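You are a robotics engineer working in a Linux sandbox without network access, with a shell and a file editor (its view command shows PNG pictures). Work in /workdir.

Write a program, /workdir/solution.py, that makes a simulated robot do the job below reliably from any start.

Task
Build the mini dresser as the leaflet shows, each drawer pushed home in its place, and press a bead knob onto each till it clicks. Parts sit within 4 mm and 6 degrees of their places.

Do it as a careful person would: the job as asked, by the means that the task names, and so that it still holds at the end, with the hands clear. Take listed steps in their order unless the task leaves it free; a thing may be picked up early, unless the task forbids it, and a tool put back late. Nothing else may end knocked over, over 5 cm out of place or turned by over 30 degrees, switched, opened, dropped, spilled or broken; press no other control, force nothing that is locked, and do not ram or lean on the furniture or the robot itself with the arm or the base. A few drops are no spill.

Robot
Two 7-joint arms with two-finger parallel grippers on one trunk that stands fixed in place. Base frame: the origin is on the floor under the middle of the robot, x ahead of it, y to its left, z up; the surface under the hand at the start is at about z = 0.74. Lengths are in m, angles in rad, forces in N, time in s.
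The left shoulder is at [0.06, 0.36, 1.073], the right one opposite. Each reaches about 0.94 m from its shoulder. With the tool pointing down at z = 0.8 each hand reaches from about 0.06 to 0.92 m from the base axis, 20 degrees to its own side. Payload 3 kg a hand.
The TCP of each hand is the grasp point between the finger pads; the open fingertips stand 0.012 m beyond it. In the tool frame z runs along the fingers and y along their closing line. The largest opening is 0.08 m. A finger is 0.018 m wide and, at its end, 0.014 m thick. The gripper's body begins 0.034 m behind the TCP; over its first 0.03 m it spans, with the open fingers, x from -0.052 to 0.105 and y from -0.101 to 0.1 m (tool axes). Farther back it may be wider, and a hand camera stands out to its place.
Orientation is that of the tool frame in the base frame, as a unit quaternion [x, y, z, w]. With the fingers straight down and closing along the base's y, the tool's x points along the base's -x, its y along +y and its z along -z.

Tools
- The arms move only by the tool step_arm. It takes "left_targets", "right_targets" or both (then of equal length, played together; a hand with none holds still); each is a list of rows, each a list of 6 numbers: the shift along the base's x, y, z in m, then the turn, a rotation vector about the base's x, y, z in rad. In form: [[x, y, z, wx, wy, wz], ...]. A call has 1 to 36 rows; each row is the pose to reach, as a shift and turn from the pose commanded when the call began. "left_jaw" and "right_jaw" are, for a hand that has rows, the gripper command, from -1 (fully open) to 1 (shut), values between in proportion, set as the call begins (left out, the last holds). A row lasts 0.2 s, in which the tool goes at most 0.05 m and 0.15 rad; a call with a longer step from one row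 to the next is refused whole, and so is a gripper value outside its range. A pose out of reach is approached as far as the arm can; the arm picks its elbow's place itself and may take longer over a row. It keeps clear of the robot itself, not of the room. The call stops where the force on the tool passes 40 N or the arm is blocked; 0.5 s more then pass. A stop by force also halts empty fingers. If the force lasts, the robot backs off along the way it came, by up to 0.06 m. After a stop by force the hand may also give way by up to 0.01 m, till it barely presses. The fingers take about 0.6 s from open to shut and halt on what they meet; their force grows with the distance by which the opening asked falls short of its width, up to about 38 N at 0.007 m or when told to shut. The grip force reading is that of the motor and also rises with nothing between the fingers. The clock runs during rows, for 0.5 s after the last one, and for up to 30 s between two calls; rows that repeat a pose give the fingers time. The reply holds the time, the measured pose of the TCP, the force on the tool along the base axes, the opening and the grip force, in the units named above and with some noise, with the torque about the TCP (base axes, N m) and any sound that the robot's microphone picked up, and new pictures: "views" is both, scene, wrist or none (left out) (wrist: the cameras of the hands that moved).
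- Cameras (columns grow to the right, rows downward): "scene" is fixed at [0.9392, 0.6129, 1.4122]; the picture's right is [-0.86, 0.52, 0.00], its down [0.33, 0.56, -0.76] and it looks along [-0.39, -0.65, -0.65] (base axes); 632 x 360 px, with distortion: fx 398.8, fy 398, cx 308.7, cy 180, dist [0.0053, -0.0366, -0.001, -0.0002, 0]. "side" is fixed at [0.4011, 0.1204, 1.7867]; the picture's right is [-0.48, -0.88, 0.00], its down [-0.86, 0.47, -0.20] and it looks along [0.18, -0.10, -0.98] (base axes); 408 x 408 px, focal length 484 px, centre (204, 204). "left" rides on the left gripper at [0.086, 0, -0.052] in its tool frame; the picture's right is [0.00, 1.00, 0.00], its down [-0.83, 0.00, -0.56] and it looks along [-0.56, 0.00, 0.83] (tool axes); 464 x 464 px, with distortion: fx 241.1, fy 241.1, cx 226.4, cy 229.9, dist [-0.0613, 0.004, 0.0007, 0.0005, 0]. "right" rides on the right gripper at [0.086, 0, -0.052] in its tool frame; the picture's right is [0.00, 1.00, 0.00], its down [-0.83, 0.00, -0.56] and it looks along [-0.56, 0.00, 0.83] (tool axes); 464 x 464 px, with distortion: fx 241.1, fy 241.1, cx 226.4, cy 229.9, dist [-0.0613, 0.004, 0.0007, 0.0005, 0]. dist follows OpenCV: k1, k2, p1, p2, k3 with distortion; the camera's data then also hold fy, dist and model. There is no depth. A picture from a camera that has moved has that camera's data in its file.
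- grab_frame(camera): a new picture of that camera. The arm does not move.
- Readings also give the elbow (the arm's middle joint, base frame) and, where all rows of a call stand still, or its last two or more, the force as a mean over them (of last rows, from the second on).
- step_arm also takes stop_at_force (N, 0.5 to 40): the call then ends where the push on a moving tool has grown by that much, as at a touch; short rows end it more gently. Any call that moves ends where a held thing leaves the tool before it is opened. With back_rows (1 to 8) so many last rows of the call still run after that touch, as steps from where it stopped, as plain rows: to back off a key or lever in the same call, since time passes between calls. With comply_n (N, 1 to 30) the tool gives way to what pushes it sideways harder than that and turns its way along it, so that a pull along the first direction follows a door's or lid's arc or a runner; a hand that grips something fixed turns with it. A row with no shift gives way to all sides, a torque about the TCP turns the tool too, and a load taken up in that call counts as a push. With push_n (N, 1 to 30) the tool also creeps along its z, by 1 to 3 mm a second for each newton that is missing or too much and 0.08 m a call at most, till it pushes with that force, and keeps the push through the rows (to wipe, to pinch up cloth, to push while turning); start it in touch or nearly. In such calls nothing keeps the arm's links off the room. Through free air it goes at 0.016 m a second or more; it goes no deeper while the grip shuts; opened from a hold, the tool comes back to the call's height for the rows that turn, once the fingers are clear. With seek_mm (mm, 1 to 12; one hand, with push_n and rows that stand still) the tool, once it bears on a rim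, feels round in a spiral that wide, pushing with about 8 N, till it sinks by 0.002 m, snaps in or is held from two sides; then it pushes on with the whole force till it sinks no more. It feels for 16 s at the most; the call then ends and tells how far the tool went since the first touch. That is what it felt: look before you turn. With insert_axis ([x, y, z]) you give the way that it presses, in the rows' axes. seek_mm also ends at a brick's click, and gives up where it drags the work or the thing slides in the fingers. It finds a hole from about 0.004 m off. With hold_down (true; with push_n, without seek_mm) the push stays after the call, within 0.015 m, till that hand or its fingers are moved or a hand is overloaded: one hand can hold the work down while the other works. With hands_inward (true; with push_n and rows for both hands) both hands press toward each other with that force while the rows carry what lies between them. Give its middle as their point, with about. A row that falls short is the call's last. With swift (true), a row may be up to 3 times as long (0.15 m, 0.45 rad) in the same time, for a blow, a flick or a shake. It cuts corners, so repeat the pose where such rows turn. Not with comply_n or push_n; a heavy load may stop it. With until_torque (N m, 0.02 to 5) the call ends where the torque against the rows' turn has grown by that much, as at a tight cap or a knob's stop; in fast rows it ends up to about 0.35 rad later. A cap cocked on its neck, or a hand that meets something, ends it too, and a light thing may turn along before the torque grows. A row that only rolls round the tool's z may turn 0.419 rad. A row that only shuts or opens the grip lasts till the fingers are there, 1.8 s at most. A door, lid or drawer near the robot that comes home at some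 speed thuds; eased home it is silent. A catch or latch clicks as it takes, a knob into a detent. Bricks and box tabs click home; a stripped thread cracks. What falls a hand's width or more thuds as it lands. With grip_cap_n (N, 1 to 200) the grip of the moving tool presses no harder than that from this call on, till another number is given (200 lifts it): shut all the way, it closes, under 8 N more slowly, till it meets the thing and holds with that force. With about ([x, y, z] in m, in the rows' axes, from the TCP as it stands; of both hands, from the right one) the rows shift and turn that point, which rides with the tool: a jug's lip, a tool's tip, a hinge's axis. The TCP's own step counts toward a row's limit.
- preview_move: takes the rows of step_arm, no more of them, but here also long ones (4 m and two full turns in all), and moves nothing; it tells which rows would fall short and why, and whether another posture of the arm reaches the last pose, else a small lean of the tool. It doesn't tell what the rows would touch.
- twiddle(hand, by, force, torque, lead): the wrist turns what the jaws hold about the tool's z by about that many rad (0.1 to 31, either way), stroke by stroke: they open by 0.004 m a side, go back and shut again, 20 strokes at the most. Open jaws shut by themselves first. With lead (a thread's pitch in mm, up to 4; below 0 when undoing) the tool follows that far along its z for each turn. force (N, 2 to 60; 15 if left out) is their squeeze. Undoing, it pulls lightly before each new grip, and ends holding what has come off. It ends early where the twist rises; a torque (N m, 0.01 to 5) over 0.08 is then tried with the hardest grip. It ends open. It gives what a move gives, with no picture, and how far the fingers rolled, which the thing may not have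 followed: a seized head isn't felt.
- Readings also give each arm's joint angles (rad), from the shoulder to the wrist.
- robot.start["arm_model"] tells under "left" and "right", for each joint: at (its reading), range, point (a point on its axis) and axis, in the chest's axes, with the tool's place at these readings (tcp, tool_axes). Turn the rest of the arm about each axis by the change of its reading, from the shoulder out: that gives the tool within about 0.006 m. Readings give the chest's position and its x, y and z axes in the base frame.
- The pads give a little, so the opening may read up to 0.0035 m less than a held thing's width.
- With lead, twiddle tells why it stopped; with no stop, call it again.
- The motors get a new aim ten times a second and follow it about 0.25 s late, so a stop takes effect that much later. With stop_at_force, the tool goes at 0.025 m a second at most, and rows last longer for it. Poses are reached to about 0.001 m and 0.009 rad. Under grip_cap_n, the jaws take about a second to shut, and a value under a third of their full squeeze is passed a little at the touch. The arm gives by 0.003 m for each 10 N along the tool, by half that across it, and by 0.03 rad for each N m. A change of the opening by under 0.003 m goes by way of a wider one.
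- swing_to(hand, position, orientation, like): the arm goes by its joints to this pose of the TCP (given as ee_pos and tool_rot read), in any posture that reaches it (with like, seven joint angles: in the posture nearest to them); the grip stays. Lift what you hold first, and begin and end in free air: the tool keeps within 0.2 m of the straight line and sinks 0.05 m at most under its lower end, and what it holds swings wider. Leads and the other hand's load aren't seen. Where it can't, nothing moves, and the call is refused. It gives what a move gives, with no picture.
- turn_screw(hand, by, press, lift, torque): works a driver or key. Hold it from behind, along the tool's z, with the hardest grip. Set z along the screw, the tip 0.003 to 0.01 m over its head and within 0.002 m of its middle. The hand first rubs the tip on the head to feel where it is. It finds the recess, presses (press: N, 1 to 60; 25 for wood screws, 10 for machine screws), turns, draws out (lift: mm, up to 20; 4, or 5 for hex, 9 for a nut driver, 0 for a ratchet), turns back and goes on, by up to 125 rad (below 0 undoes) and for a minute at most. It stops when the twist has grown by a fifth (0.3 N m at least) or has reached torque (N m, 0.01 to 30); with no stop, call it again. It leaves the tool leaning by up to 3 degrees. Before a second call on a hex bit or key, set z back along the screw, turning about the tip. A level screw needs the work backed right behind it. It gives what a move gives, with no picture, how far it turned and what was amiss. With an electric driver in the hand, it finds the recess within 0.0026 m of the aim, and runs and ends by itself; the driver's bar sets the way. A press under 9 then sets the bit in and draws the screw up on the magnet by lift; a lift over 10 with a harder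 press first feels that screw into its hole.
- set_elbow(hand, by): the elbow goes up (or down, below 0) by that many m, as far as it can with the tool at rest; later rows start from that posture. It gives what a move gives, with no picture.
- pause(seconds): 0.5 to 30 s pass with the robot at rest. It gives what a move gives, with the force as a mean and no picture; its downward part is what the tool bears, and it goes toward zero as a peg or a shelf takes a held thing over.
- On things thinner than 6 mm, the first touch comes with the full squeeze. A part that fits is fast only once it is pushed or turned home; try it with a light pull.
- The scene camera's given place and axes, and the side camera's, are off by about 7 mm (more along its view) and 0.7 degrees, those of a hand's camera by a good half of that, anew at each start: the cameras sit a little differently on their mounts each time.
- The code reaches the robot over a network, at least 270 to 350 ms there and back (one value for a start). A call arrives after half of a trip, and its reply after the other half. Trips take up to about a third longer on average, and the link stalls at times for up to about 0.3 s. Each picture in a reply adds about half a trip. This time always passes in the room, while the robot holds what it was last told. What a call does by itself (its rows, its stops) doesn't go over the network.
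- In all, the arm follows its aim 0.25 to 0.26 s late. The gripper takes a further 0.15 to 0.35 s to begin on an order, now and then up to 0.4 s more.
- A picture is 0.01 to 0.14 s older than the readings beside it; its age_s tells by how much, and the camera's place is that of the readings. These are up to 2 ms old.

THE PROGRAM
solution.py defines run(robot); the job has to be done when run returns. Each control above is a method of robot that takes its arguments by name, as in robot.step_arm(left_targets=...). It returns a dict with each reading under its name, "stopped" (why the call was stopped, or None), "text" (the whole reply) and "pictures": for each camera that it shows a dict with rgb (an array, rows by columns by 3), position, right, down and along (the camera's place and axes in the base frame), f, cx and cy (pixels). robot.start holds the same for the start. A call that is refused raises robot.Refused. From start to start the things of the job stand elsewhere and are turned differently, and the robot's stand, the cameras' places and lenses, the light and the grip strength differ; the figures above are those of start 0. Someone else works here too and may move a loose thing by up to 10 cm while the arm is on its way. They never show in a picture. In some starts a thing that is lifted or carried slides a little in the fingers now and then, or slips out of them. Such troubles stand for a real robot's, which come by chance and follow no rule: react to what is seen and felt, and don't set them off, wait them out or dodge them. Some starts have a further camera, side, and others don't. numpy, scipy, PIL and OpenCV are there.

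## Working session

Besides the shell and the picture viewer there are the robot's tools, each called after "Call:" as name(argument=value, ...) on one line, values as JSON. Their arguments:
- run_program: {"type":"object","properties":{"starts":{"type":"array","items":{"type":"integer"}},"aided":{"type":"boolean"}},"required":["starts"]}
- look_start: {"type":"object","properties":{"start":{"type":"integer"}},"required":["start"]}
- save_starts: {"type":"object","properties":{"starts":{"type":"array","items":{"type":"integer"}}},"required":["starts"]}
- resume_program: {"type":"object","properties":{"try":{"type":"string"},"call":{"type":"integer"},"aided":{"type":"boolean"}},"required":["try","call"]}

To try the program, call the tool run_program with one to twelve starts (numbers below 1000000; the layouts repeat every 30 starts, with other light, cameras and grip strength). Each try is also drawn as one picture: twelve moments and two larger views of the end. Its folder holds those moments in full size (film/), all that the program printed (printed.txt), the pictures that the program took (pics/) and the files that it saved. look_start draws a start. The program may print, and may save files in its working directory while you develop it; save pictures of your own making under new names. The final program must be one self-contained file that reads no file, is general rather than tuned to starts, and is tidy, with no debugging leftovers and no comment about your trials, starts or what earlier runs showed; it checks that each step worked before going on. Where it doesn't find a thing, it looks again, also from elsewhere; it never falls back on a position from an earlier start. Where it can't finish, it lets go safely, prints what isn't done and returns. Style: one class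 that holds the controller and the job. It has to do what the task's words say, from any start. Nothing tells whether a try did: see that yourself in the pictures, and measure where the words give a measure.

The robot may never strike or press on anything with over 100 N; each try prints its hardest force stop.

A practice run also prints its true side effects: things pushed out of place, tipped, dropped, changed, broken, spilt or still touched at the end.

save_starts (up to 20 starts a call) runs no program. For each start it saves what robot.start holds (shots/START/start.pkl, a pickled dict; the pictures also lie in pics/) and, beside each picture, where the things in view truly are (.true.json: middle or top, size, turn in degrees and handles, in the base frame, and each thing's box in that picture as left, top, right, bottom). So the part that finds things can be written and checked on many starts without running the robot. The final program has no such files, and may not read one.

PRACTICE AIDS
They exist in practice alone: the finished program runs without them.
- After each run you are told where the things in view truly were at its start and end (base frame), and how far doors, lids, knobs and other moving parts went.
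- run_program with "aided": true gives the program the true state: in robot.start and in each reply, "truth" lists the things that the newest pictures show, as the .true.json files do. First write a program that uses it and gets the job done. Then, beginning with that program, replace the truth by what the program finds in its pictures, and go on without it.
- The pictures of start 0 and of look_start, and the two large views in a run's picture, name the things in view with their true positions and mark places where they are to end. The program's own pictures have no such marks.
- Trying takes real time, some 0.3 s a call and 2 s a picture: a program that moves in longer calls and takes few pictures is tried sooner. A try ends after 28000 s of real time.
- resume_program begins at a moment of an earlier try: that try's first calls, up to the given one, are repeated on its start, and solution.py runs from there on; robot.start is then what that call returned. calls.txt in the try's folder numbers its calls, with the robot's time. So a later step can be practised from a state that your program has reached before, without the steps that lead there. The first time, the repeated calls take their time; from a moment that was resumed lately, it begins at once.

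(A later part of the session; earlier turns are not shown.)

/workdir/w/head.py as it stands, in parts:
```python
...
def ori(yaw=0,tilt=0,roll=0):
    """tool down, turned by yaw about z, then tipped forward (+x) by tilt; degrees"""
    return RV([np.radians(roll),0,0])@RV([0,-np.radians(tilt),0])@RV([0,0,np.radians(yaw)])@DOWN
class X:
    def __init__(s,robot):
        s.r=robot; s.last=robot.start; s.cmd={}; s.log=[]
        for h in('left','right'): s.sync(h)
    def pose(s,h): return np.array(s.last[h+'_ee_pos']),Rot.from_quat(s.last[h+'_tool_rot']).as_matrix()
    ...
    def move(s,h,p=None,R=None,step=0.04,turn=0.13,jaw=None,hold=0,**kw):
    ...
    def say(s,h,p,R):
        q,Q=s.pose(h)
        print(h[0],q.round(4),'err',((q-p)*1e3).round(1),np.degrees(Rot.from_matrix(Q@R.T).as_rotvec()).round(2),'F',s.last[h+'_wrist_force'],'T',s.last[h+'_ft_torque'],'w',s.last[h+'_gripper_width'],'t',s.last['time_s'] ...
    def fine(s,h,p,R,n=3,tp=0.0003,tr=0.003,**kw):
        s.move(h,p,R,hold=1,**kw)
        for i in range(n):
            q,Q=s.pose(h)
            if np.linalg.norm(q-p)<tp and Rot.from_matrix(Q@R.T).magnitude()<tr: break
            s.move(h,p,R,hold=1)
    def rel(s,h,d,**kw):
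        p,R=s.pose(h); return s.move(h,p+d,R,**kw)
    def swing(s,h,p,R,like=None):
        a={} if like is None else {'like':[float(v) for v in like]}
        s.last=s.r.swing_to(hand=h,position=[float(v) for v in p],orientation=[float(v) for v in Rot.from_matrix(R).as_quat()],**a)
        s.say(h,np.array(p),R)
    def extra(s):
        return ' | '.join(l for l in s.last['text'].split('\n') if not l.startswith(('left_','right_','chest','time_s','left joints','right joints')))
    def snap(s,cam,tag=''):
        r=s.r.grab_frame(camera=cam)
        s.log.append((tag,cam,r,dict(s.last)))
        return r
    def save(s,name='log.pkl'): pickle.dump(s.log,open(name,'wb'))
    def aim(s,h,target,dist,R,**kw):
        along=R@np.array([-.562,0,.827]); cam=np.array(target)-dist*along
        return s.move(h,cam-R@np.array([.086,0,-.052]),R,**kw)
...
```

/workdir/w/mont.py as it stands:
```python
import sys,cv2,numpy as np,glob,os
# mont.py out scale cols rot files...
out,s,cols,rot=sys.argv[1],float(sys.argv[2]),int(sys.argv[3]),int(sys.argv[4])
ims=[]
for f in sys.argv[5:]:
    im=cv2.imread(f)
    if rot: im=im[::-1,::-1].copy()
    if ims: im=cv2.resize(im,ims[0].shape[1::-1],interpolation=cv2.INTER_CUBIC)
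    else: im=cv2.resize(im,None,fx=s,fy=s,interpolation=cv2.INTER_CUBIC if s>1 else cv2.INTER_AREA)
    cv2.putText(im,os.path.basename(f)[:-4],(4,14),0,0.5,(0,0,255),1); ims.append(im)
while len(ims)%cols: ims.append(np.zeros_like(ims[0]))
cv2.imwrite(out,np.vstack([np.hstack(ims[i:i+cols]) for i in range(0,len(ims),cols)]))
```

View /workdir/w/a.png

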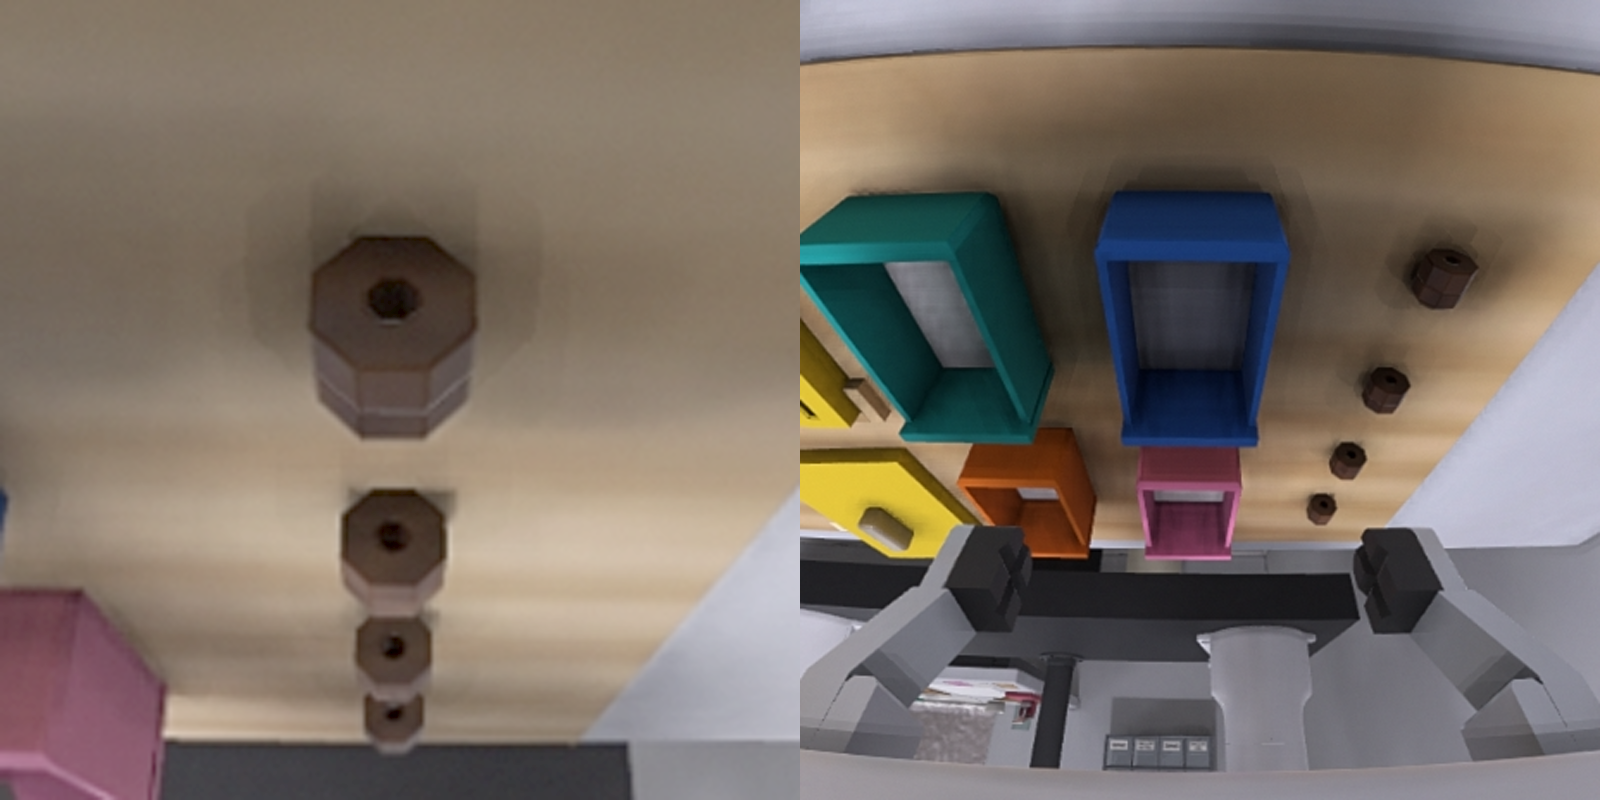

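```bash
cd /workdir; python - <<'EOF'
s=open('w/head.py').read()
s=s.replace("""        print(h[0],q.round(4),'err',((q-p)*1e3).round(1),np.degrees(Rot.from_matrix(Q@R.T).as_rotvec()).round(2),'F',s.last[h+'_wrist_force'],'T',s.last[h+'_ft_torque'],'w',s.last[h+'_gripper_width'],'t',s.last['time_s'],np.round(s.last[h+'_joint angles'],2),s.extra())""",
"""        e=s.extra().replace('the force on the tool changed by as much as was asked','TOUCH').split('; the commanded')[0]
        if s.loud or e: print(' ',h[0],s.last['time_s'],(q-s.O).round(4),((q-p)*1e3).round(1),np.degrees(Rot.from_matrix(Q@R.T).as_rotvec()).round(1),'F',s.last[h+'_wrist_force'],'w',s.last[h+'_gripper_width'],e)
    def note(s,h,t):
        print(t,s.last['time_s'],(s.pose(h)[0]-s.O).round(4),'F',s.last[h+'_wrist_force'],'w',s.last[h+'_gripper_width'],np.round(s.last[h+'_joint angles'],2))
    def truth(s,r,*names):
        for t in r.get('truth') or []:
            if any(n in t['name'] for n in names): print('   T',t['name'],(np.array(t['centre'])-s.O).round(3),t['yaw'],t['tilt'])""")
s=s.replace("s.log=[]","s.log=[]; s.loud=False; s.O=np.zeros(3)")
s=s.replace("'left joints','right joints')","'left joints','right joints','stops so far')")
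s=s.replace("n=3,tp=0.0003,tr=0.003","n=1,tp=0.0008,tr=0.008")
open('w/head.py','w').write(s)
EOF
cat > w/proto.py <<'EOF'
L='left'; Rr='right'
def run(robot):
    x=X(robot); x.O=np.array([0.685,-0.005,0])
    try: go(x,x.O)
    finally: x.save()
def panel(x,src,dst,R):
    x.move(L,np.r_[src[:2],0.93],R,jaw=0.35)
    x.move(L,src+0.035*Z,R)
    x.fine(L,src,R)
    x.move(L,jaw=1,hold=3); p,Q=x.pose(L); x.note(L,'grip')
    x.rel(L,0.02*Z,step=0.01)
    x.move(L,src+0.14*Z,R)
    x.move(L,np.r_[dst[:2],src[2]+0.14],R)
    x.move(L,np.r_[dst[:2],src[2]+0.05],R)
    x.fine(L,np.r_[dst[:2],src[2]+0.022],R)
    x.rel(L,-0.025*Z,step=0.003,stop_at_force=6); x.note(L,'down')
    x.move(L,jaw=0.35,hold=3)
    x.rel(L,0.07*Z); x.truth(x.snap(L,'post'),'panel')
def shelf(x,src,y,R):
    O=x.O
    x.move(L,np.r_[src[:2],0.92],R,jaw=-1)
    x.move(L,src+0.03*Z,R)
    x.fine(L,src,R)
    x.move(L,jaw=1,hold=4); x.note(L,'grip')
    x.move(L,np.r_[src[:2],0.93],R); x.snap(L,'held')
    z=src[2]+0.0545+0.003
    x.move(L,O+[-0.145,y,0.93],R)
    x.fine(L,O+[-0.132,y,z],R); x.snap(L,'pre')
    x.move(L,O+[-0.061,y,z],R,step=0.005,stop_at_force=6); x.note(L,'in')
    x.move(L,O+[-0.061,y,z-0.002],R); x.note(L,'set')
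    x.move(L,jaw=-0.7,hold=3)
    x.move(L,O+[-0.095,y,z],R); x.truth(x.snap(L,'post'),'shelf','panel')
    R=ori(0,25)
    x.fine(L,O+[-0.09,y,0.8205],R,jaw=0.75)
    x.move(L,O+[-0.052,y,0.8205],R,step=0.003,stop_at_force=4); x.note(L,'home')
    x.move(L,O+[-0.10,y,0.83],R); x.truth(x.snap(L,'post'),'shelf','panel')
    x.move(L,O+[-0.13,y,0.93],R)
def go(x,O):
    x.move(L,O+[-0.065,0.22,1.0],ori(45))
    panel(x,O+[-0.065,0.22,0.844],O+[0.0415,0.03,0],ori(90,0,-20))
    x.move(L,O+[0.0,0.1,1.0],ori(45))
    R=ori(0,20)
    for ys,yd in((0.143,-0.0605),(0.19,0),(0.237,0.0605)):
        panel(x,O+[0.015,ys,0.844],O+[-0.015,yd,0],R)
    x.aim(L,O+[0,0,0.866],0.17,ori(0,-15)); x.snap(L,'tops')
    x.move(L,O+[-0.13,0.1,0.95],ori(0,15))
    shelf(x,O+[-0.11-0.0375,0.335,0.7635],-0.03025,ori(0,15))
    shelf(x,O+[0.015-0.0375,0.335,0.7635],0.03025,ori(0,15))
    x.move(L,O+[-0.03,0,0.97],ori(0,0))
    x.aim(L,O+[0,0,0.866],0.17,ori(0,-15)); x.truth(x.snap(L,'tops'),'shelf','panel')
    x.aim(L,O+[0,0,0.866],0.17,ori(-90,0)); x.snap(L,'tops')
    x.note(L,'END')
EOF
cat w/head.py w/proto.py > solution.py
```

```text
(no output)
```

Call:
run_program(starts=[0], aided=true)

```text
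start 0: the program ran to its end; ended at 185 s after 110 calls; force stops 0; side effects: none; picture: runs/007_start0/film.png
truly, at the start (base frame, m): side panel middle [0.71, 0.232, 0.805], turned 0.0 degrees; middle panel middle [0.71, 0.185, 0.805], turned 0.0 degrees; side panel middle [0.71, 0.138, 0.805], turned -180.0 degrees; wide panel middle [0.62, 0.185, 0.805], turned -90.0 degrees; card shelf middle [0.7, 0.33, 0.759], turned -90.0 degrees; card shelf middle [0.575, 0.33, 0.759], turned -90.0 degrees; dresser top middle [0.51, -0.033, 0.761], turned -176.0 degrees; card drawer middle [0.568, -0.25, 0.769], turned -90.0 degrees; card drawer middle [0.693, -0.16, 0.769], turned -90.0 degrees; card drawer middle [0.568, -0.16, 0.769], turned -90.0 degrees; card drawer middle [0.693, -0.25, 0.769], turned -90.0 degrees; bead knob middle [0.712, -0.34, 0.756], turned -90.0 degrees; bead knob middle [0.652, -0.34, 0.756], turned -90.0 degrees; bead knob middle [0.592, -0.34, 0.756], turned -90.0 degrees; bead knob middle [0.532, -0.34, 0.756], turned -90.0 degrees; mini dresser board middle [0.615, -0.005, 0.75], turned -90.0 degrees
truly, at the end (base frame, m): side panel middle [0.68, 0.053, 0.809], turned 0.0 degrees; middle panel middle [0.681, -0.005, 0.809], turned 0.0 degrees; side panel middle [0.681, -0.062, 0.809], turned -180.0 degrees; wide panel middle [0.729, -0.004, 0.809], turned -90.0 degrees; card shelf middle [0.685, 0.025, 0.813], turned -90.0 degrees; card shelf middle [0.685, -0.035, 0.812], turned -90.0 degrees; dresser top middle [0.51, -0.033, 0.761], turned -176.0 degrees; card drawer middle [0.568, -0.25, 0.769], turned -90.0 degrees; card drawer middle [0.693, -0.16, 0.769], turned -90.0 degrees; card drawer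 middle [0.568, -0.16, 0.769], turned -90.0 degrees; card drawer middle [0.693, -0.25, 0.769], turned -90.0 degrees; bead knob middle [0.712, -0.34, 0.756], turned -90.0 degrees; bead knob middle [0.652, -0.34, 0.756], turned -90.0 degrees; bead knob middle [0.592, -0.34, 0.756], turned -90.0 degrees; bead knob middle [0.532, -0.34, 0.756], turned -90.0 degrees; grooved plinth middle [0.686, -0.005, 0.757], turned -90.0 degrees
 0.8213] F [0.1, 0.2, 0.6] w 0.0533 [ 0.35  0.73  0.29  1.77 -0.69  0.54  1.12]
set 126.4 [-0.0605 -0.0298  0.8179] F [-0.6, -0.2, -0.5] w 0.0533 [ 0.34  0.73  0.3   1.77 -0.68  0.53  1.11]
   T side panel [-0.005  0.058  0.809] 0.0 0
   T middle panel [-0.004  0.     0.809] 0.0 0
   T side panel [-0.004 -0.058  0.809] -180.0 0
   T wide panel [0.042 0.001 0.809] -90.0 0
   T card shelf [0.015 0.335 0.759] -90.0 0
   T card shelf [-0.023 -0.03   0.813] -89.0 0
  l 136.7 [-0.0542 -0.0301  0.8205] [-2.2  0.1  0. ] [ 0.3 -0.1  0.2] F [-2.0, 0.4, 0.5] w 0.0098 stopped in row 13 (left hand): TOUCH
home 136.7 [-0.0542 -0.0301  0.8205] F [-2.0, 0.4, 0.5] w 0.0098 [ 0.47  0.71  0.14  1.8  -0.92  0.41  1.37]
   T side panel [-0.005  0.058  0.809] 0.0 0
   T middle panel [-0.004  0.     0.809] 0.0 0
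   T side panel [-0.004 -0.058  0.809] -180.0 0
   T wide panel [0.044 0.001 0.809] -90.0 2
   T card shelf [0.015 0.335 0.759] -90.0 0
   T card shelf [ 0.    -0.03   0.812] -90.0 0
grip 148.5 [-0.0228  0.335   0.7636] F [0.5, -0.7, 0.2] w 0.0537 [-0.08  0.66  0.08  2.13 -0.41  0.1   0.38]
in 161.1 [-0.0595  0.0294  0.8202] F [0.6, 0.3, 0.4] w 0.0537 [ 0.28  0.65  0.26  1.92 -0.67  0.44  1.06]
set 162.1 [-0.0614  0.0302  0.8204] F [0.8, -0.3, 0.1] w 0.0537 [ 0.28  0.64  0.26  1.92 -0.68  0.44  1.06]
   T side panel [-0.005  0.058  0.809] 0.0 0
   T middle panel [-0.004 -0.001  0.809] 0.0 1
   T side panel [-0.004 -0.057  0.809] -180.0 0
   T wide panel [0.044 0.001 0.809] -90.0 2
   T card shelf [-0.024  0.03   0.813] -90.0 0
   T card shelf [ 0.    -0.031  0.812] -90.0 0
  l 172.9 [-0.0542  0.0312  0.8189] [-2.2  1.  -1.6] [ 0.1  0.2 -0.1] F [-2.9, -0.1, 0.1] w 0.0099 stopped in row 13 (left hand): TOUCH
home 172.9 [-0.0542  0.0312  0.8189] F [-2.9, -0.1, 0.1] w 0.0099 [ 0.43  0.63  0.06  1.94 -0.94  0.29  1.35]
   T side panel [-0.005  0.058  0.809] 0.0 0
   T middle panel [-0.004  0.     0.809] 0.0 1
   T side panel [-0.004 -0.057  0.809] -180.0 0
   T wide panel [0.044 0.001 0.809] -90.0 2
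   T card shelf [0.    0.03  0.813] -90.0 0
   T card shelf [ 0.    -0.03   0.812] -90.0 0
   T side panel [-0.005  0.058  0.809] 0.0 0
   T middle panel [-0.004  0.     0.809] 0.0 1
   T side panel [-0.004 -0.057  0.809] -180.0 0
   T wide panel [0.044 0.001 0.809] -90.0 2
   T card shelf [0.    0.03  0.813] -90.0 0
   T card shelf [ 0.    -0.03   0.812] -90.0 0
END 184.4 [-1.000e-04  1.020e-02  9.549e-01] F [-0.4, -0.3, -0.4] w 0.0099 [ 0.08  0.73  0.58  1.42 -0.43  1.12 -0.83]
```

```bash
cd /workdir; cut -c1-200 runs/007_start0/printed.txt | head -42; ls runs/007_start0/pics/*_left.png | tr '\n' ' '; python w/mont.py w/a.png 1.0 4 1 $(ls runs/007_start0/pics/*_left.png | tail -n +2 | tail -12)
```

```text
grip 10.5 [-0.0644  0.22    0.8442] F [0.2, 0.3, -0.7] w 0.0044 [0.07 0.44 0.13 2.13 0.54 0.58 1.31]
  l 23.5 [0.042  0.0307 0.8483] [0.7 0.2 7. ] [0. 0. 0.] F [-1.3, -0.8, 1.2] w 0.0044 stopped in row 8 (left hand): TOUCH
down 23.5 [0.042  0.0307 0.8483] F [-1.3, -0.8, 1.2] w 0.0044 [0.31 0.83 0.13 1.46 0.33 0.74 1.74]
   T side panel [0.025 0.237 0.805] 0.0 0
   T middle panel [0.025 0.19  0.805] 0.0 0
   T side panel [0.025 0.143 0.805] -180.0 0
   T wide panel [0.042 0.001 0.809] -90.0 0
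grip 36.8 [0.0142 0.1422 0.8439] F [1.3, -3.2, 0.8] w 0.0046 [ 0.3   0.61  0.02  1.94 -0.43  0.29  0.71]
  l 48.0 [-0.0157 -0.0618  0.8613] [ 0.4 -0.9 20.5] [ 0.1 -0.1  0. ] F [-0.4, -0.5, 0.3] w 0.0046 stopped in row 5 (left hand): TOUCH
down 48.0 [-0.0157 -0.0618  0.8613] F [-0.4, -0.5, 0.3] w 0.0046 [ 0.55  0.75  0.09  1.6  -0.5   0.56  1.01]
   T side panel [0.025 0.237 0.805] 0.0 0
   T middle panel [0.025 0.19  0.805] 0.0 0
   T side panel [-0.004 -0.057  0.809] -180.0 0
   T wide panel [0.042 0.001 0.809] -90.0 0
grip 59.2 [0.0151 0.1894 0.844 ] F [0.6, 1.5, -0.6] w 0.0047 [ 0.21  0.58  0.04  2.   -0.42  0.25  0.63]
  l 70.7 [-1.400e-02 -6.000e-04  8.479e-01] [ 1.  -0.4  7.5] [-0.1  0.2  0.1] F [0.2, 0.5, 0.1] w 0.0047 stopped in row 9 (left hand): TOUCH
down 70.7 [-1.400e-02 -6.000e-04  8.479e-01] F [0.2, 0.5, 0.1] w 0.0047 [ 0.45  0.69  0.1   1.76 -0.55  0.45  0.98]
   T side panel [0.025 0.237 0.805] 0.0 0
   T middle panel [-0.004  0.     0.809] 0.0 0
   T side panel [-0.004 -0.058  0.809] -180.0 0
   T wide panel [0.042 0.001 0.809] -90.0 0
grip 81.3 [0.0145 0.2382 0.844 ] F [-0.9, 3.1, -0.2] w 0.0044 [ 0.11  0.55  0.06  2.05 -0.42  0.22  0.55]
  l 92.9 [-0.0154  0.0608  0.8482] [0.1 0.1 7.4] [0. 0. 0.] F [-0.1, 0.6, 0.1] w 0.0044 stopped in row 8 (left hand): TOUCH
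down 92.9 [-0.0154  0.0608  0.8482] F [-0.1, 0.6, 0.1] w 0.0044 [ 0.34  0.61  0.11  1.9  -0.59  0.38  0.95]
   T side panel [-0.005  0.058  0.809] 0.0 0
   T middle panel [-0.004  0.     0.809] 0.0 0
   T side panel [-0.004 -0.058  0.809] -180.0 0
   T wide panel [0.042 0.001 0.809] -90.0 0
grip 112.4 [-0.1472  0.3349  0.7636] F [-0.4, 0.3, 0.0] w 0.0533 [ 0.12  0.48 -0.11  2.55 -0.29 -0.16  0.32]
in 125.3 [-0.0601 -0.0314  0.8213] F [0.1, 0.2, 0.6] w 0.0533 [ 0.35  0.73  0.29  1.77 -0.69  0.54  1.12]
set 126.4 [-0.0605 -0.0298  0.8179] F [-0.6, -0.2, -0.5] w 0.0533 [ 0.34  0.73  0.3   1.77 -0.68  0.53  1.11]
   T side panel [-0.005  0.058  0.809] 0.0 0
   T middle panel [-0.004  0.     0.809] 0.0 0
   T side panel [-0.004 -0.058  0.809] -180.0 0
   T wide panel [0.042 0.001 0.809] -90.0 0
   T card shelf [0.015 0.335 0.759] -90.0 0
   T card shelf [-0.023 -0.03   0.813] -89.0 0
  l 136.7 [-0.0542 -0.0301  0.8205] [-2.2  0.1  0. ] [ 0.3 -0.1  0.2] F [-2.0, 0.4, 0.5] w 0.0098 stopped in row 13 (left hand): TOUCH
home 136.7 [-0.0542 -0.0301  0.8205] F [-2.0, 0.4, 0.5] w 0.0098 [ 0.47  0.71  0.14  1.8  -0.92  0.41  1.37]
   T side panel [-0.005  0.058  0.809] 0.0 0
   T middle panel [-0.004  0.     0.809] 0.0 0
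   T side panel [-0.004 -0.058  0.809] -180.0 0
runs/007_start0/pics/000_left.png runs/007_start0/pics/020_left.png runs/007_start0/pics/039_left.png runs/007_start0/pics/057_left.png runs/007_start0/pics/074_left.png runs/007_start0/pics/077_left.png runs/007_start0/pics/087_left.png runs/007_start0/pics/092_left.png runs/007_start0/pics/098_left.png runs/007_start0/pics/104_left.png runs/007_start0/pics/112_left.png runs/007_start0/pics/117_left.png runs/007_start0/pics/123_left.png runs/007_start0/pics/129_left.png runs/007_start0/pics/133_left.png runs/007_start0/pics/136_left.png 
```

View /workdir/w/a.png

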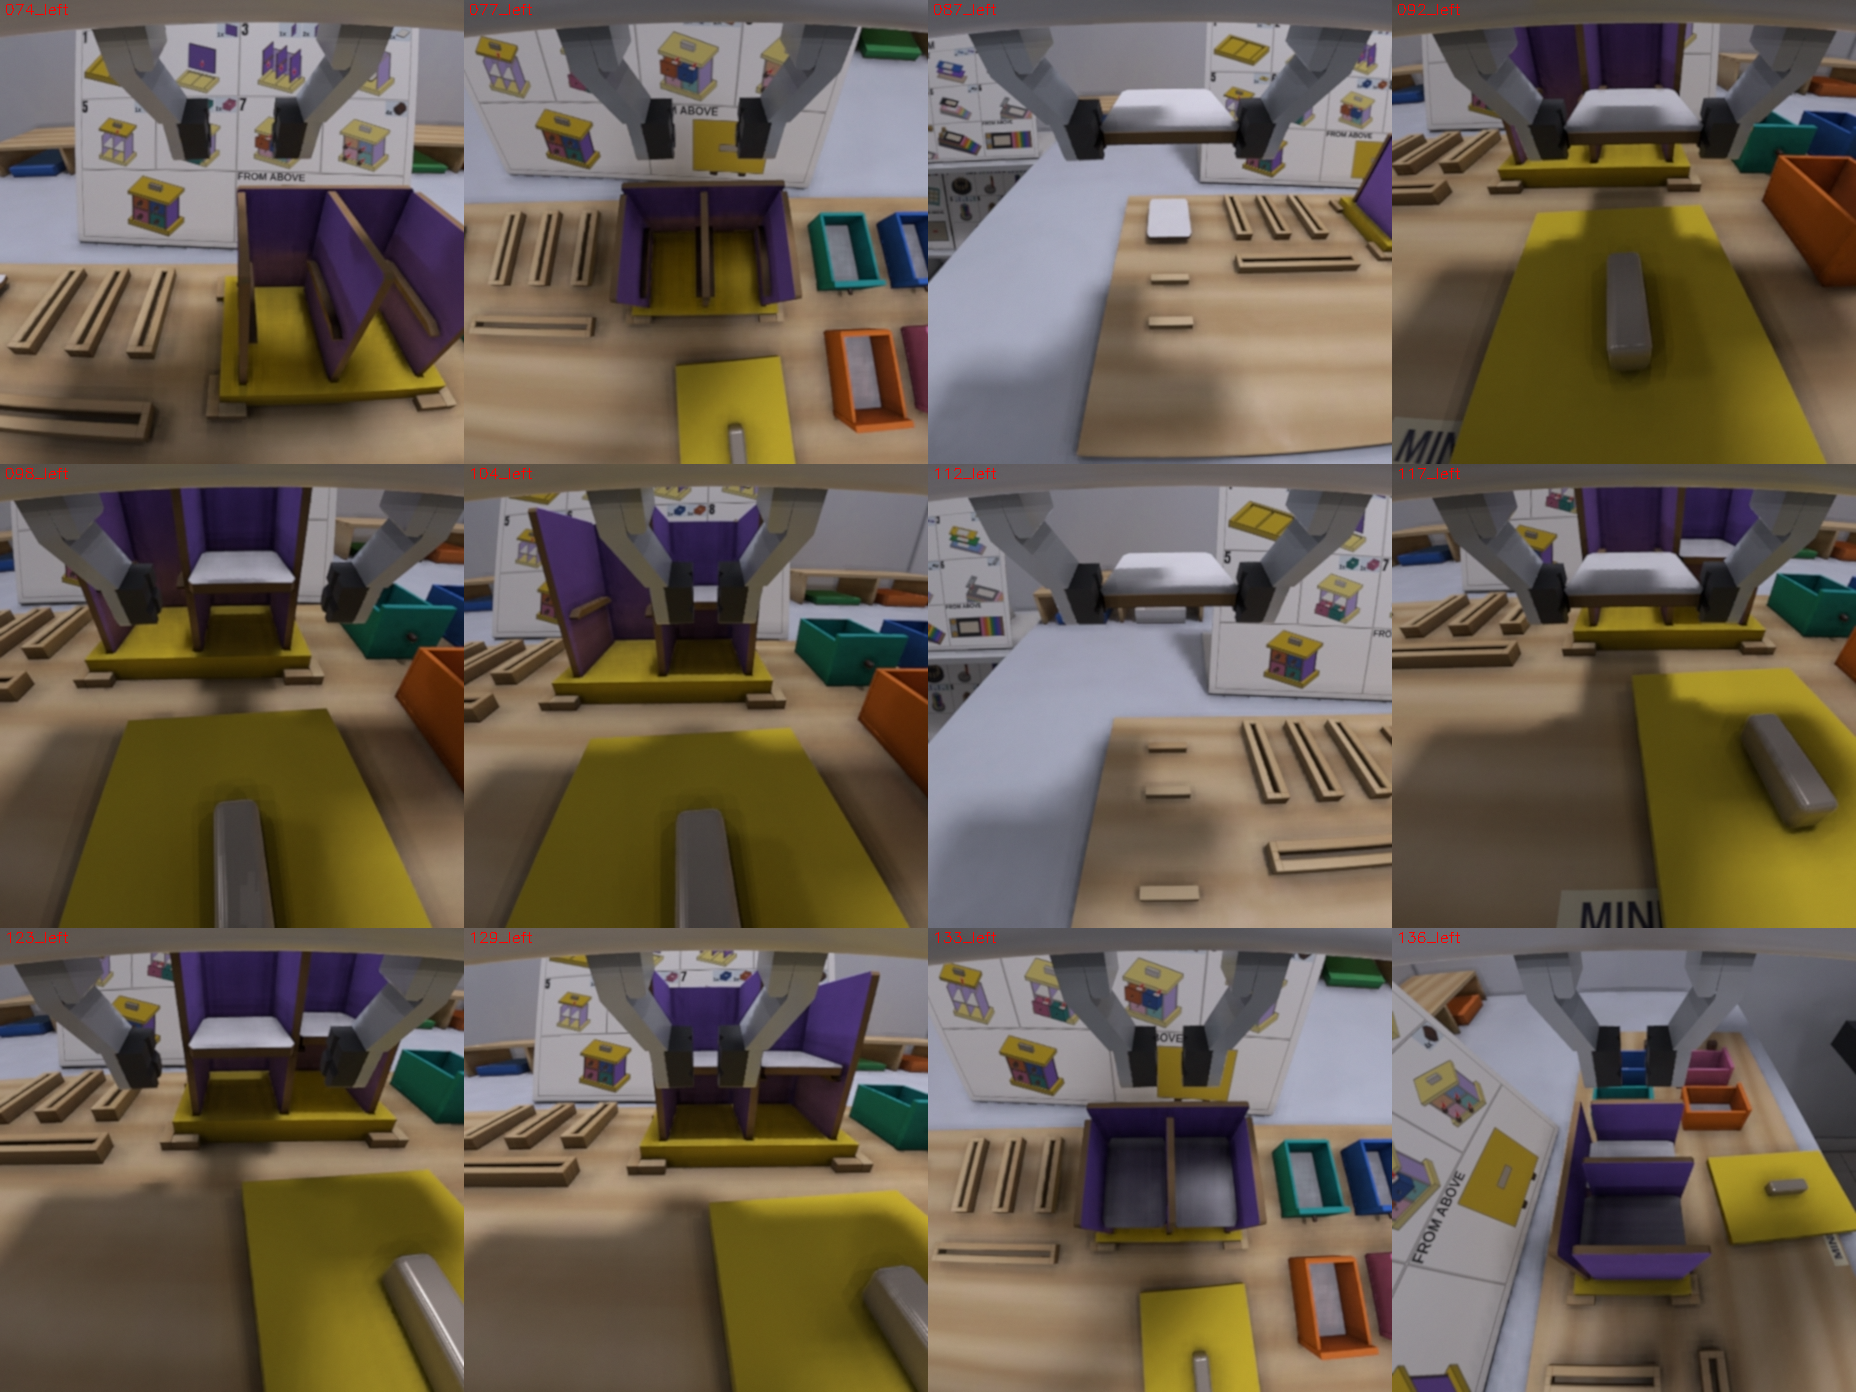

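```bash
cd /workdir; tail -3 runs/007_start0/calls.txt | cut -c1-200; cp w/proto.py w/proto1.py; python - <<'EOF'
s=open('w/proto.py').read()
s=s[:s.index('def go(')]
s+='''
F40=ori(-179.9,40); LIKE=[0.3,0.6,0.4,2.1,-1.8,0.6,-0.9]
def top(x,O):
    src=O+[-0.175,-0.028,0.774]; R=ori(-86)
    x.move(L,src+0.19*Z,R,jaw=-0.5); x.move(L,src+0.04*Z,R); x.fine(L,src,R)
    x.move(L,jaw=1,hold=4); x.note(L,'grip')
    x.move(L,src+0.16*Z,R); x.move(L,src+0.16*Z,ori(0)); x.snap(L,'held')
    x.move(L,O+[0,0,0.92],ori(0)); x.fine(L,O+[0,0,0.897],ori(0)); x.truth(x.snap(L,'pre'),'panel','top')
    x.rel(L,-0.016*Z,step=0.002,stop_at_force=6); x.note(L,'down'); x.truth(x.snap(L,'pre'),'panel','top')
    x.rel(L,-0.012*Z,step=0.002,stop_at_force=15); x.note(L,'down'); x.truth(x.snap(L,'pre'),'panel','top')
    x.move(L,jaw=-0.5,hold=3); x.rel(L,0.05*Z)
    x.move(L,O+[-0.15,0,0.92],ori(0,15)); x.truth(x.snap(L,'post'),'panel','top','shelf','plinth')
def stage(x,O,src,dst,jaw):
    R=ori(0)
    x.move(Rr,np.r_[src[:2],0.87],R,jaw=jaw); x.move(Rr,src+0.04*Z,R); x.fine(Rr,src,R)
    x.move(Rr,jaw=1,hold=4); x.note(Rr,'grip')
    x.move(Rr,np.r_[src[:2],0.84],R); x.snap(Rr,'held')
    x.move(Rr,np.r_[dst[0],src[1],0.84],R)
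    x.move(Rr,np.r_[dst[:2],0.84],R); x.move(Rr,dst+0.004*Z,R)
    x.rel(Rr,-0.008*Z,step=0.002,stop_at_force=4); x.note(Rr,'down')
    x.move(Rr,jaw=jaw,hold=3); x.rel(Rr,0.08*Z); x.snap(Rr,'staged')
    x.move(Rr,O+[-0.15,-0.3,0.95],R)
def drawer(x,O,sx,sy,y,z):
    S=O+[-0.16,0,0]
    stage(x,O,O+[sx,sy,0.773],S+[0,0,0.773],-1)
    g=S+[-0.035,0,0.773]
    x.move(L,g+[-0.02,0,0.12],F40,jaw=-1); x.truth(x.snap(L,'look'),'drawer')
    x.move(L,g+[-0.015,0,0.03],F40); x.fine(L,g,F40); x.move(L,jaw=1,hold=4); x.note(L,'grip')
    h=z+0.025+0.002
    x.move(L,np.r_[g[:2],h],F40); x.snap(L,'held')
    x.fine(L,O+[-0.142,y,h],F40)
    x.move(L,O+[-0.063,y,h],F40,step=0.005,stop_at_force=6); x.note(L,'in')
    x.move(L,jaw=-0.7,hold=3); x.move(L,O+[-0.095,y,h],F40)
    x.fine(L,O+[-0.09,y,z+0.02],F40,jaw=0.65)
    x.move(L,O+[-0.05,y,z+0.02],F40,step=0.003,stop_at_force=4); x.note(L,'home')
    x.move(L,O+[-0.15,y,0.87],F40); x.truth(x.snap(L,'post'),'drawer','plinth','top')
    x.move(L,O+[-0.15,0.2,0.92],F40)
def go(x,O):
    top(x,O)
    x.move(L,O+[-0.2,0.15,1.0],ori(-60,0))
    x.swing(L,O+[-0.17,0.15,0.98],F40,LIKE); x.note(L,'swung')
    x.move(L,O+[-0.15,0.2,0.92],F40)
    drawer(x,O,-0.117,-0.245,0.03025,0.766)
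    drawer(x,O,-0.117,-0.155,0.03025,0.8165)
'''
open('w/proto.py','w').write(s)
EOF
cat w/head.py w/proto.py > solution.py
```

```text
108 180.7 s grab_frame
109 184.4 s step_arm
110 184.7 s grab_frame
```

Call:
resume_program(try="007_start0", call=109, aided=true)

```text
start 0: the program ran to its end; ended at 323 s after 91 calls; force stops 1, the hardest at 40 N; side effects: none; picture: runs/008_start0/film.png
truly, at the start (base frame, m): side panel middle [0.71, 0.232, 0.805], turned 0.0 degrees; middle panel middle [0.71, 0.185, 0.805], turned 0.0 degrees; side panel middle [0.71, 0.138, 0.805], turned -180.0 degrees; wide panel middle [0.62, 0.185, 0.805], turned -90.0 degrees; card shelf middle [0.7, 0.33, 0.759], turned -90.0 degrees; card shelf middle [0.575, 0.33, 0.759], turned -90.0 degrees; dresser top middle [0.51, -0.033, 0.761], turned -176.0 degrees; card drawer middle [0.568, -0.25, 0.769], turned -90.0 degrees; card drawer middle [0.693, -0.16, 0.769], turned -90.0 degrees; card drawer middle [0.568, -0.16, 0.769], turned -90.0 degrees; card drawer middle [0.693, -0.25, 0.769], turned -90.0 degrees; bead knob middle [0.712, -0.34, 0.756], turned -90.0 degrees; bead knob middle [0.652, -0.34, 0.756], turned -90.0 degrees; bead knob middle [0.592, -0.34, 0.756], turned -90.0 degrees; bead knob middle [0.532, -0.34, 0.756], turned -90.0 degrees; mini dresser board middle [0.615, -0.005, 0.75], turned -90.0 degrees
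truly, at the end (base frame, m): side panel middle [0.68, 0.053, 0.809], turned 0.0 degrees; middle panel middle [0.681, -0.005, 0.809], turned 0.0 degrees; side panel middle [0.68, -0.063, 0.809], turned -180.0 degrees; wide panel middle [0.727, -0.004, 0.809], turned -90.0 degrees; card shelf middle [0.683, 0.025, 0.813], turned -90.0 degrees; card shelf middle [0.683, -0.035, 0.812], turned -90.0 degrees; dresser top middle [0.685, -0.005, 0.872], turned -90.0 degrees; card drawer middle [0.674, 0.024, 0.787], turned -91.0 degrees; card drawer middle [0.693, -0.16, 0.769], turned -90.0 degrees; card drawer middle [0.674, 0.024, 0.836], turned -91.0 degrees; card drawer middle [0.693, -0.25, 0.769], turned -90.0 degrees; bead knob middle [0.712, -0.34, 0.756], turned -90.0 degrees; bead knob middle [0.652, -0.34, 0.756], turned -90.0 degrees; bead knob middle [0.592, -0.34, 0.756], turned -90.0 degrees; bead knob middle [0.532, -0.34, 0.756], turned -90.0 degrees; mini dresser board middle [0.615, -0.005, 0.75], turned -90.0 degrees
726] F [-0.2, 0.3, 0.3] w 0.0516 [ 0.15  0.5   0.05  2.3  -0.08  0.35  0.28]
  r 231.9 [-0.1606  0.0013  0.7724] [ 0.4 -0.1  2.5] [0. 0. 0.] F [-0.2, -0.5, -0.4] w 0.0516 stopped in row 5 (right hand): TOUCH
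down 231.9 [-0.1606  0.0013  0.7724] F [-0.2, -0.5, -0.4] w 0.0516 [ 0.52  0.62  0.13  2.06 -0.16  0.48  0.76]
   T card drawer [-0.161  0.001  0.769] -90.0 90
   T card drawer [ 0.008 -0.155  0.769] -90.0 90
   T card drawer [-0.117 -0.155  0.769] -90.0 90
   T card drawer [ 0.008 -0.245  0.769] -90.0 90
grip 247.4 [-0.1944  0.      0.7728] F [0.2, 1.1, 0.3] w 0.0536 [ 0.51  0.58  0.22  2.17 -1.89  0.56 -0.7 ]
in 255.9 [-0.063   0.0289  0.7923] F [0.0, -1.0, 0.3] w 0.0536 [ 0.39  0.69  0.14  1.9  -1.82  0.4  -0.97]
  l 264.9 [-0.0646  0.0308  0.7859] [-14.6   0.6  -0.1] [ 0.2 -0.1 -0. ] F [-0.9, -0.1, -0.2] w 0.0144 stopped in row 10 (left hand): TOUCH
home 264.9 [-0.0646  0.0308  0.7859] F [-0.9, -0.1, -0.2] w 0.0144 [ 0.39  0.7   0.14  1.9  -1.84  0.4  -0.95]
   T dresser top [0.001 0.    0.872] -90.0 0
   T card drawer [-0.011  0.029  0.787] -91.0 90
   T card drawer [ 0.008 -0.155  0.769] -90.0 90
   T card drawer [-0.117 -0.155  0.769] -90.0 90
   T card drawer [ 0.008 -0.245  0.769] -90.0 90
grip 277.1 [-0.117  -0.1548  0.7727] F [-0.1, 0.1, 0.1] w 0.0512 [ 0.3   0.54  0.07  2.2  -0.09  0.4   0.44]
  r 285.0 [-1.587e-01  2.000e-04  7.730e-01] [0.4 0.6 4.2] [-0.1  0.1 -0.1] F [-0.8, 0.0, 0.2] w 0.0512 stopped in row 4 (right hand): TOUCH
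down 285.0 [-1.587e-01  2.000e-04  7.730e-01] F [-0.8, 0.0, 0.2] w 0.0512 [ 0.54  0.62  0.1   2.05 -0.14  0.48  0.74]
   T card drawer [-0.011  0.029  0.787] -91.0 90
   T card drawer [ 0.008 -0.155  0.769] -90.0 90
   T card drawer [-0.158  0.     0.769] -90.0 90
   T card drawer [ 0.008 -0.245  0.769] -90.0 90
grip 300.4 [-1.947e-01 -5.000e-04  7.725e-01] F [-0.4, 0.1, 0.1] w 0.0533 [ 0.51  0.58  0.22  2.17 -1.89  0.57 -0.69]
in 309.1 [-0.0635  0.0296  0.8443] F [0.0, -0.6, -0.2] w 0.0533 [ 0.37  0.57  0.16  1.97 -1.69  0.38 -1.09]
  l 318.8 [-0.0626  0.0309  0.8384] [-12.6   0.7   1.9] [ 0.  -0.2  0. ] F [-2.2, 0.4, 0.0] w 0.0136 stopped in row 12 (left hand): TOUCH
home 318.8 [-0.0626  0.0309  0.8384] F [-2.2, 0.4, 0.0] w 0.0136 [ 0.38  0.58  0.15  1.96 -1.71  0.39 -1.08]
   T dresser top [0.    0.    0.872] -90.0 0
   T card drawer [-0.011  0.029  0.787] -91.0 90
   T card drawer [ 0.008 -0.155  0.769] -90.0 90
   T card drawer [-0.011  0.029  0.836] -91.0 90
   T card drawer [ 0.008 -0.245  0.769] -90.0 90
```

```bash
cd /workdir; cut -c1-200 runs/008_start0/printed.txt | head -32 | grep -v 'T .* panel'; python w/mont.py w/a.png 1.0 4 1 $(ls runs/008_start0/pics/*_left.png runs/008_start0/pics/*_right.png | grep -v /000 | sort | tail -14 | head -12)
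```

```text
grip 184.0 [-0.1745 -0.0277  0.7735] F [-0.5, 0.5, 0.2] w 0.0435 [ 0.23  0.72  0.48  1.98 -0.57  0.58 -0.4 ]
   T dresser top [ 0.001 -0.001  0.886] -90.0 0
  l 197.1 [ 0.0014 -0.0012  0.891 ] [ 0.7 -0.1  9.2] [-0.  -0.1  0. ] F [-0.5, 0.3, 1.5] w 0.0435 stopped in row 7 (left hand): TOUCH
down 197.1 [ 0.0014 -0.0012  0.891 ] F [-0.5, 0.3, 1.5] w 0.0435 [ 0.28  0.77  0.33  1.43 -0.27  0.98  0.67]
   T dresser top [ 0.001 -0.001  0.879] -90.0 0
  l 200.1 [ 0.0013 -0.0012  0.89  ] [-0.1  0.  11. ] [ 0.2 -0.2  0.1] F [0.2, -0.7, 0.1] w 0.0435 stopped in row 7 (left hand): TOUCH
down 200.1 [ 0.0013 -0.0012  0.89  ] F [0.2, -0.7, 0.1] w 0.0435 [ 0.28  0.77  0.32  1.43 -0.27  0.98  0.68]
   T dresser top [ 0.001 -0.001  0.878] -90.0 1
   T card shelf [-0.002  0.03   0.812] -90.0 0
   T card shelf [-0.002 -0.03   0.812] -90.0 0
   T dresser top [0.    0.    0.872] -90.0 0
swung 213.7 [-0.1695  0.1503  0.9798] F [-0.6, 0.0, -0.3] w 0.0606 [ 0.28 -0.09  0.08  2.55 -1.5   0.23 -1.36]
grip 223.4 [-0.1169 -0.2442  0.7726] F [-0.2, 0.3, 0.3] w 0.0516 [ 0.15  0.5   0.05  2.3  -0.08  0.35  0.28]
  r 231.9 [-0.1606  0.0013  0.7724] [ 0.4 -0.1  2.5] [0. 0. 0.] F [-0.2, -0.5, -0.4] w 0.0516 stopped in row 5 (right hand): TOUCH
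down 231.9 [-0.1606  0.0013  0.7724] F [-0.2, -0.5, -0.4] w 0.0516 [ 0.52  0.62  0.13  2.06 -0.16  0.48  0.76]
   T card drawer [-0.161  0.001  0.769] -90.0 90
```

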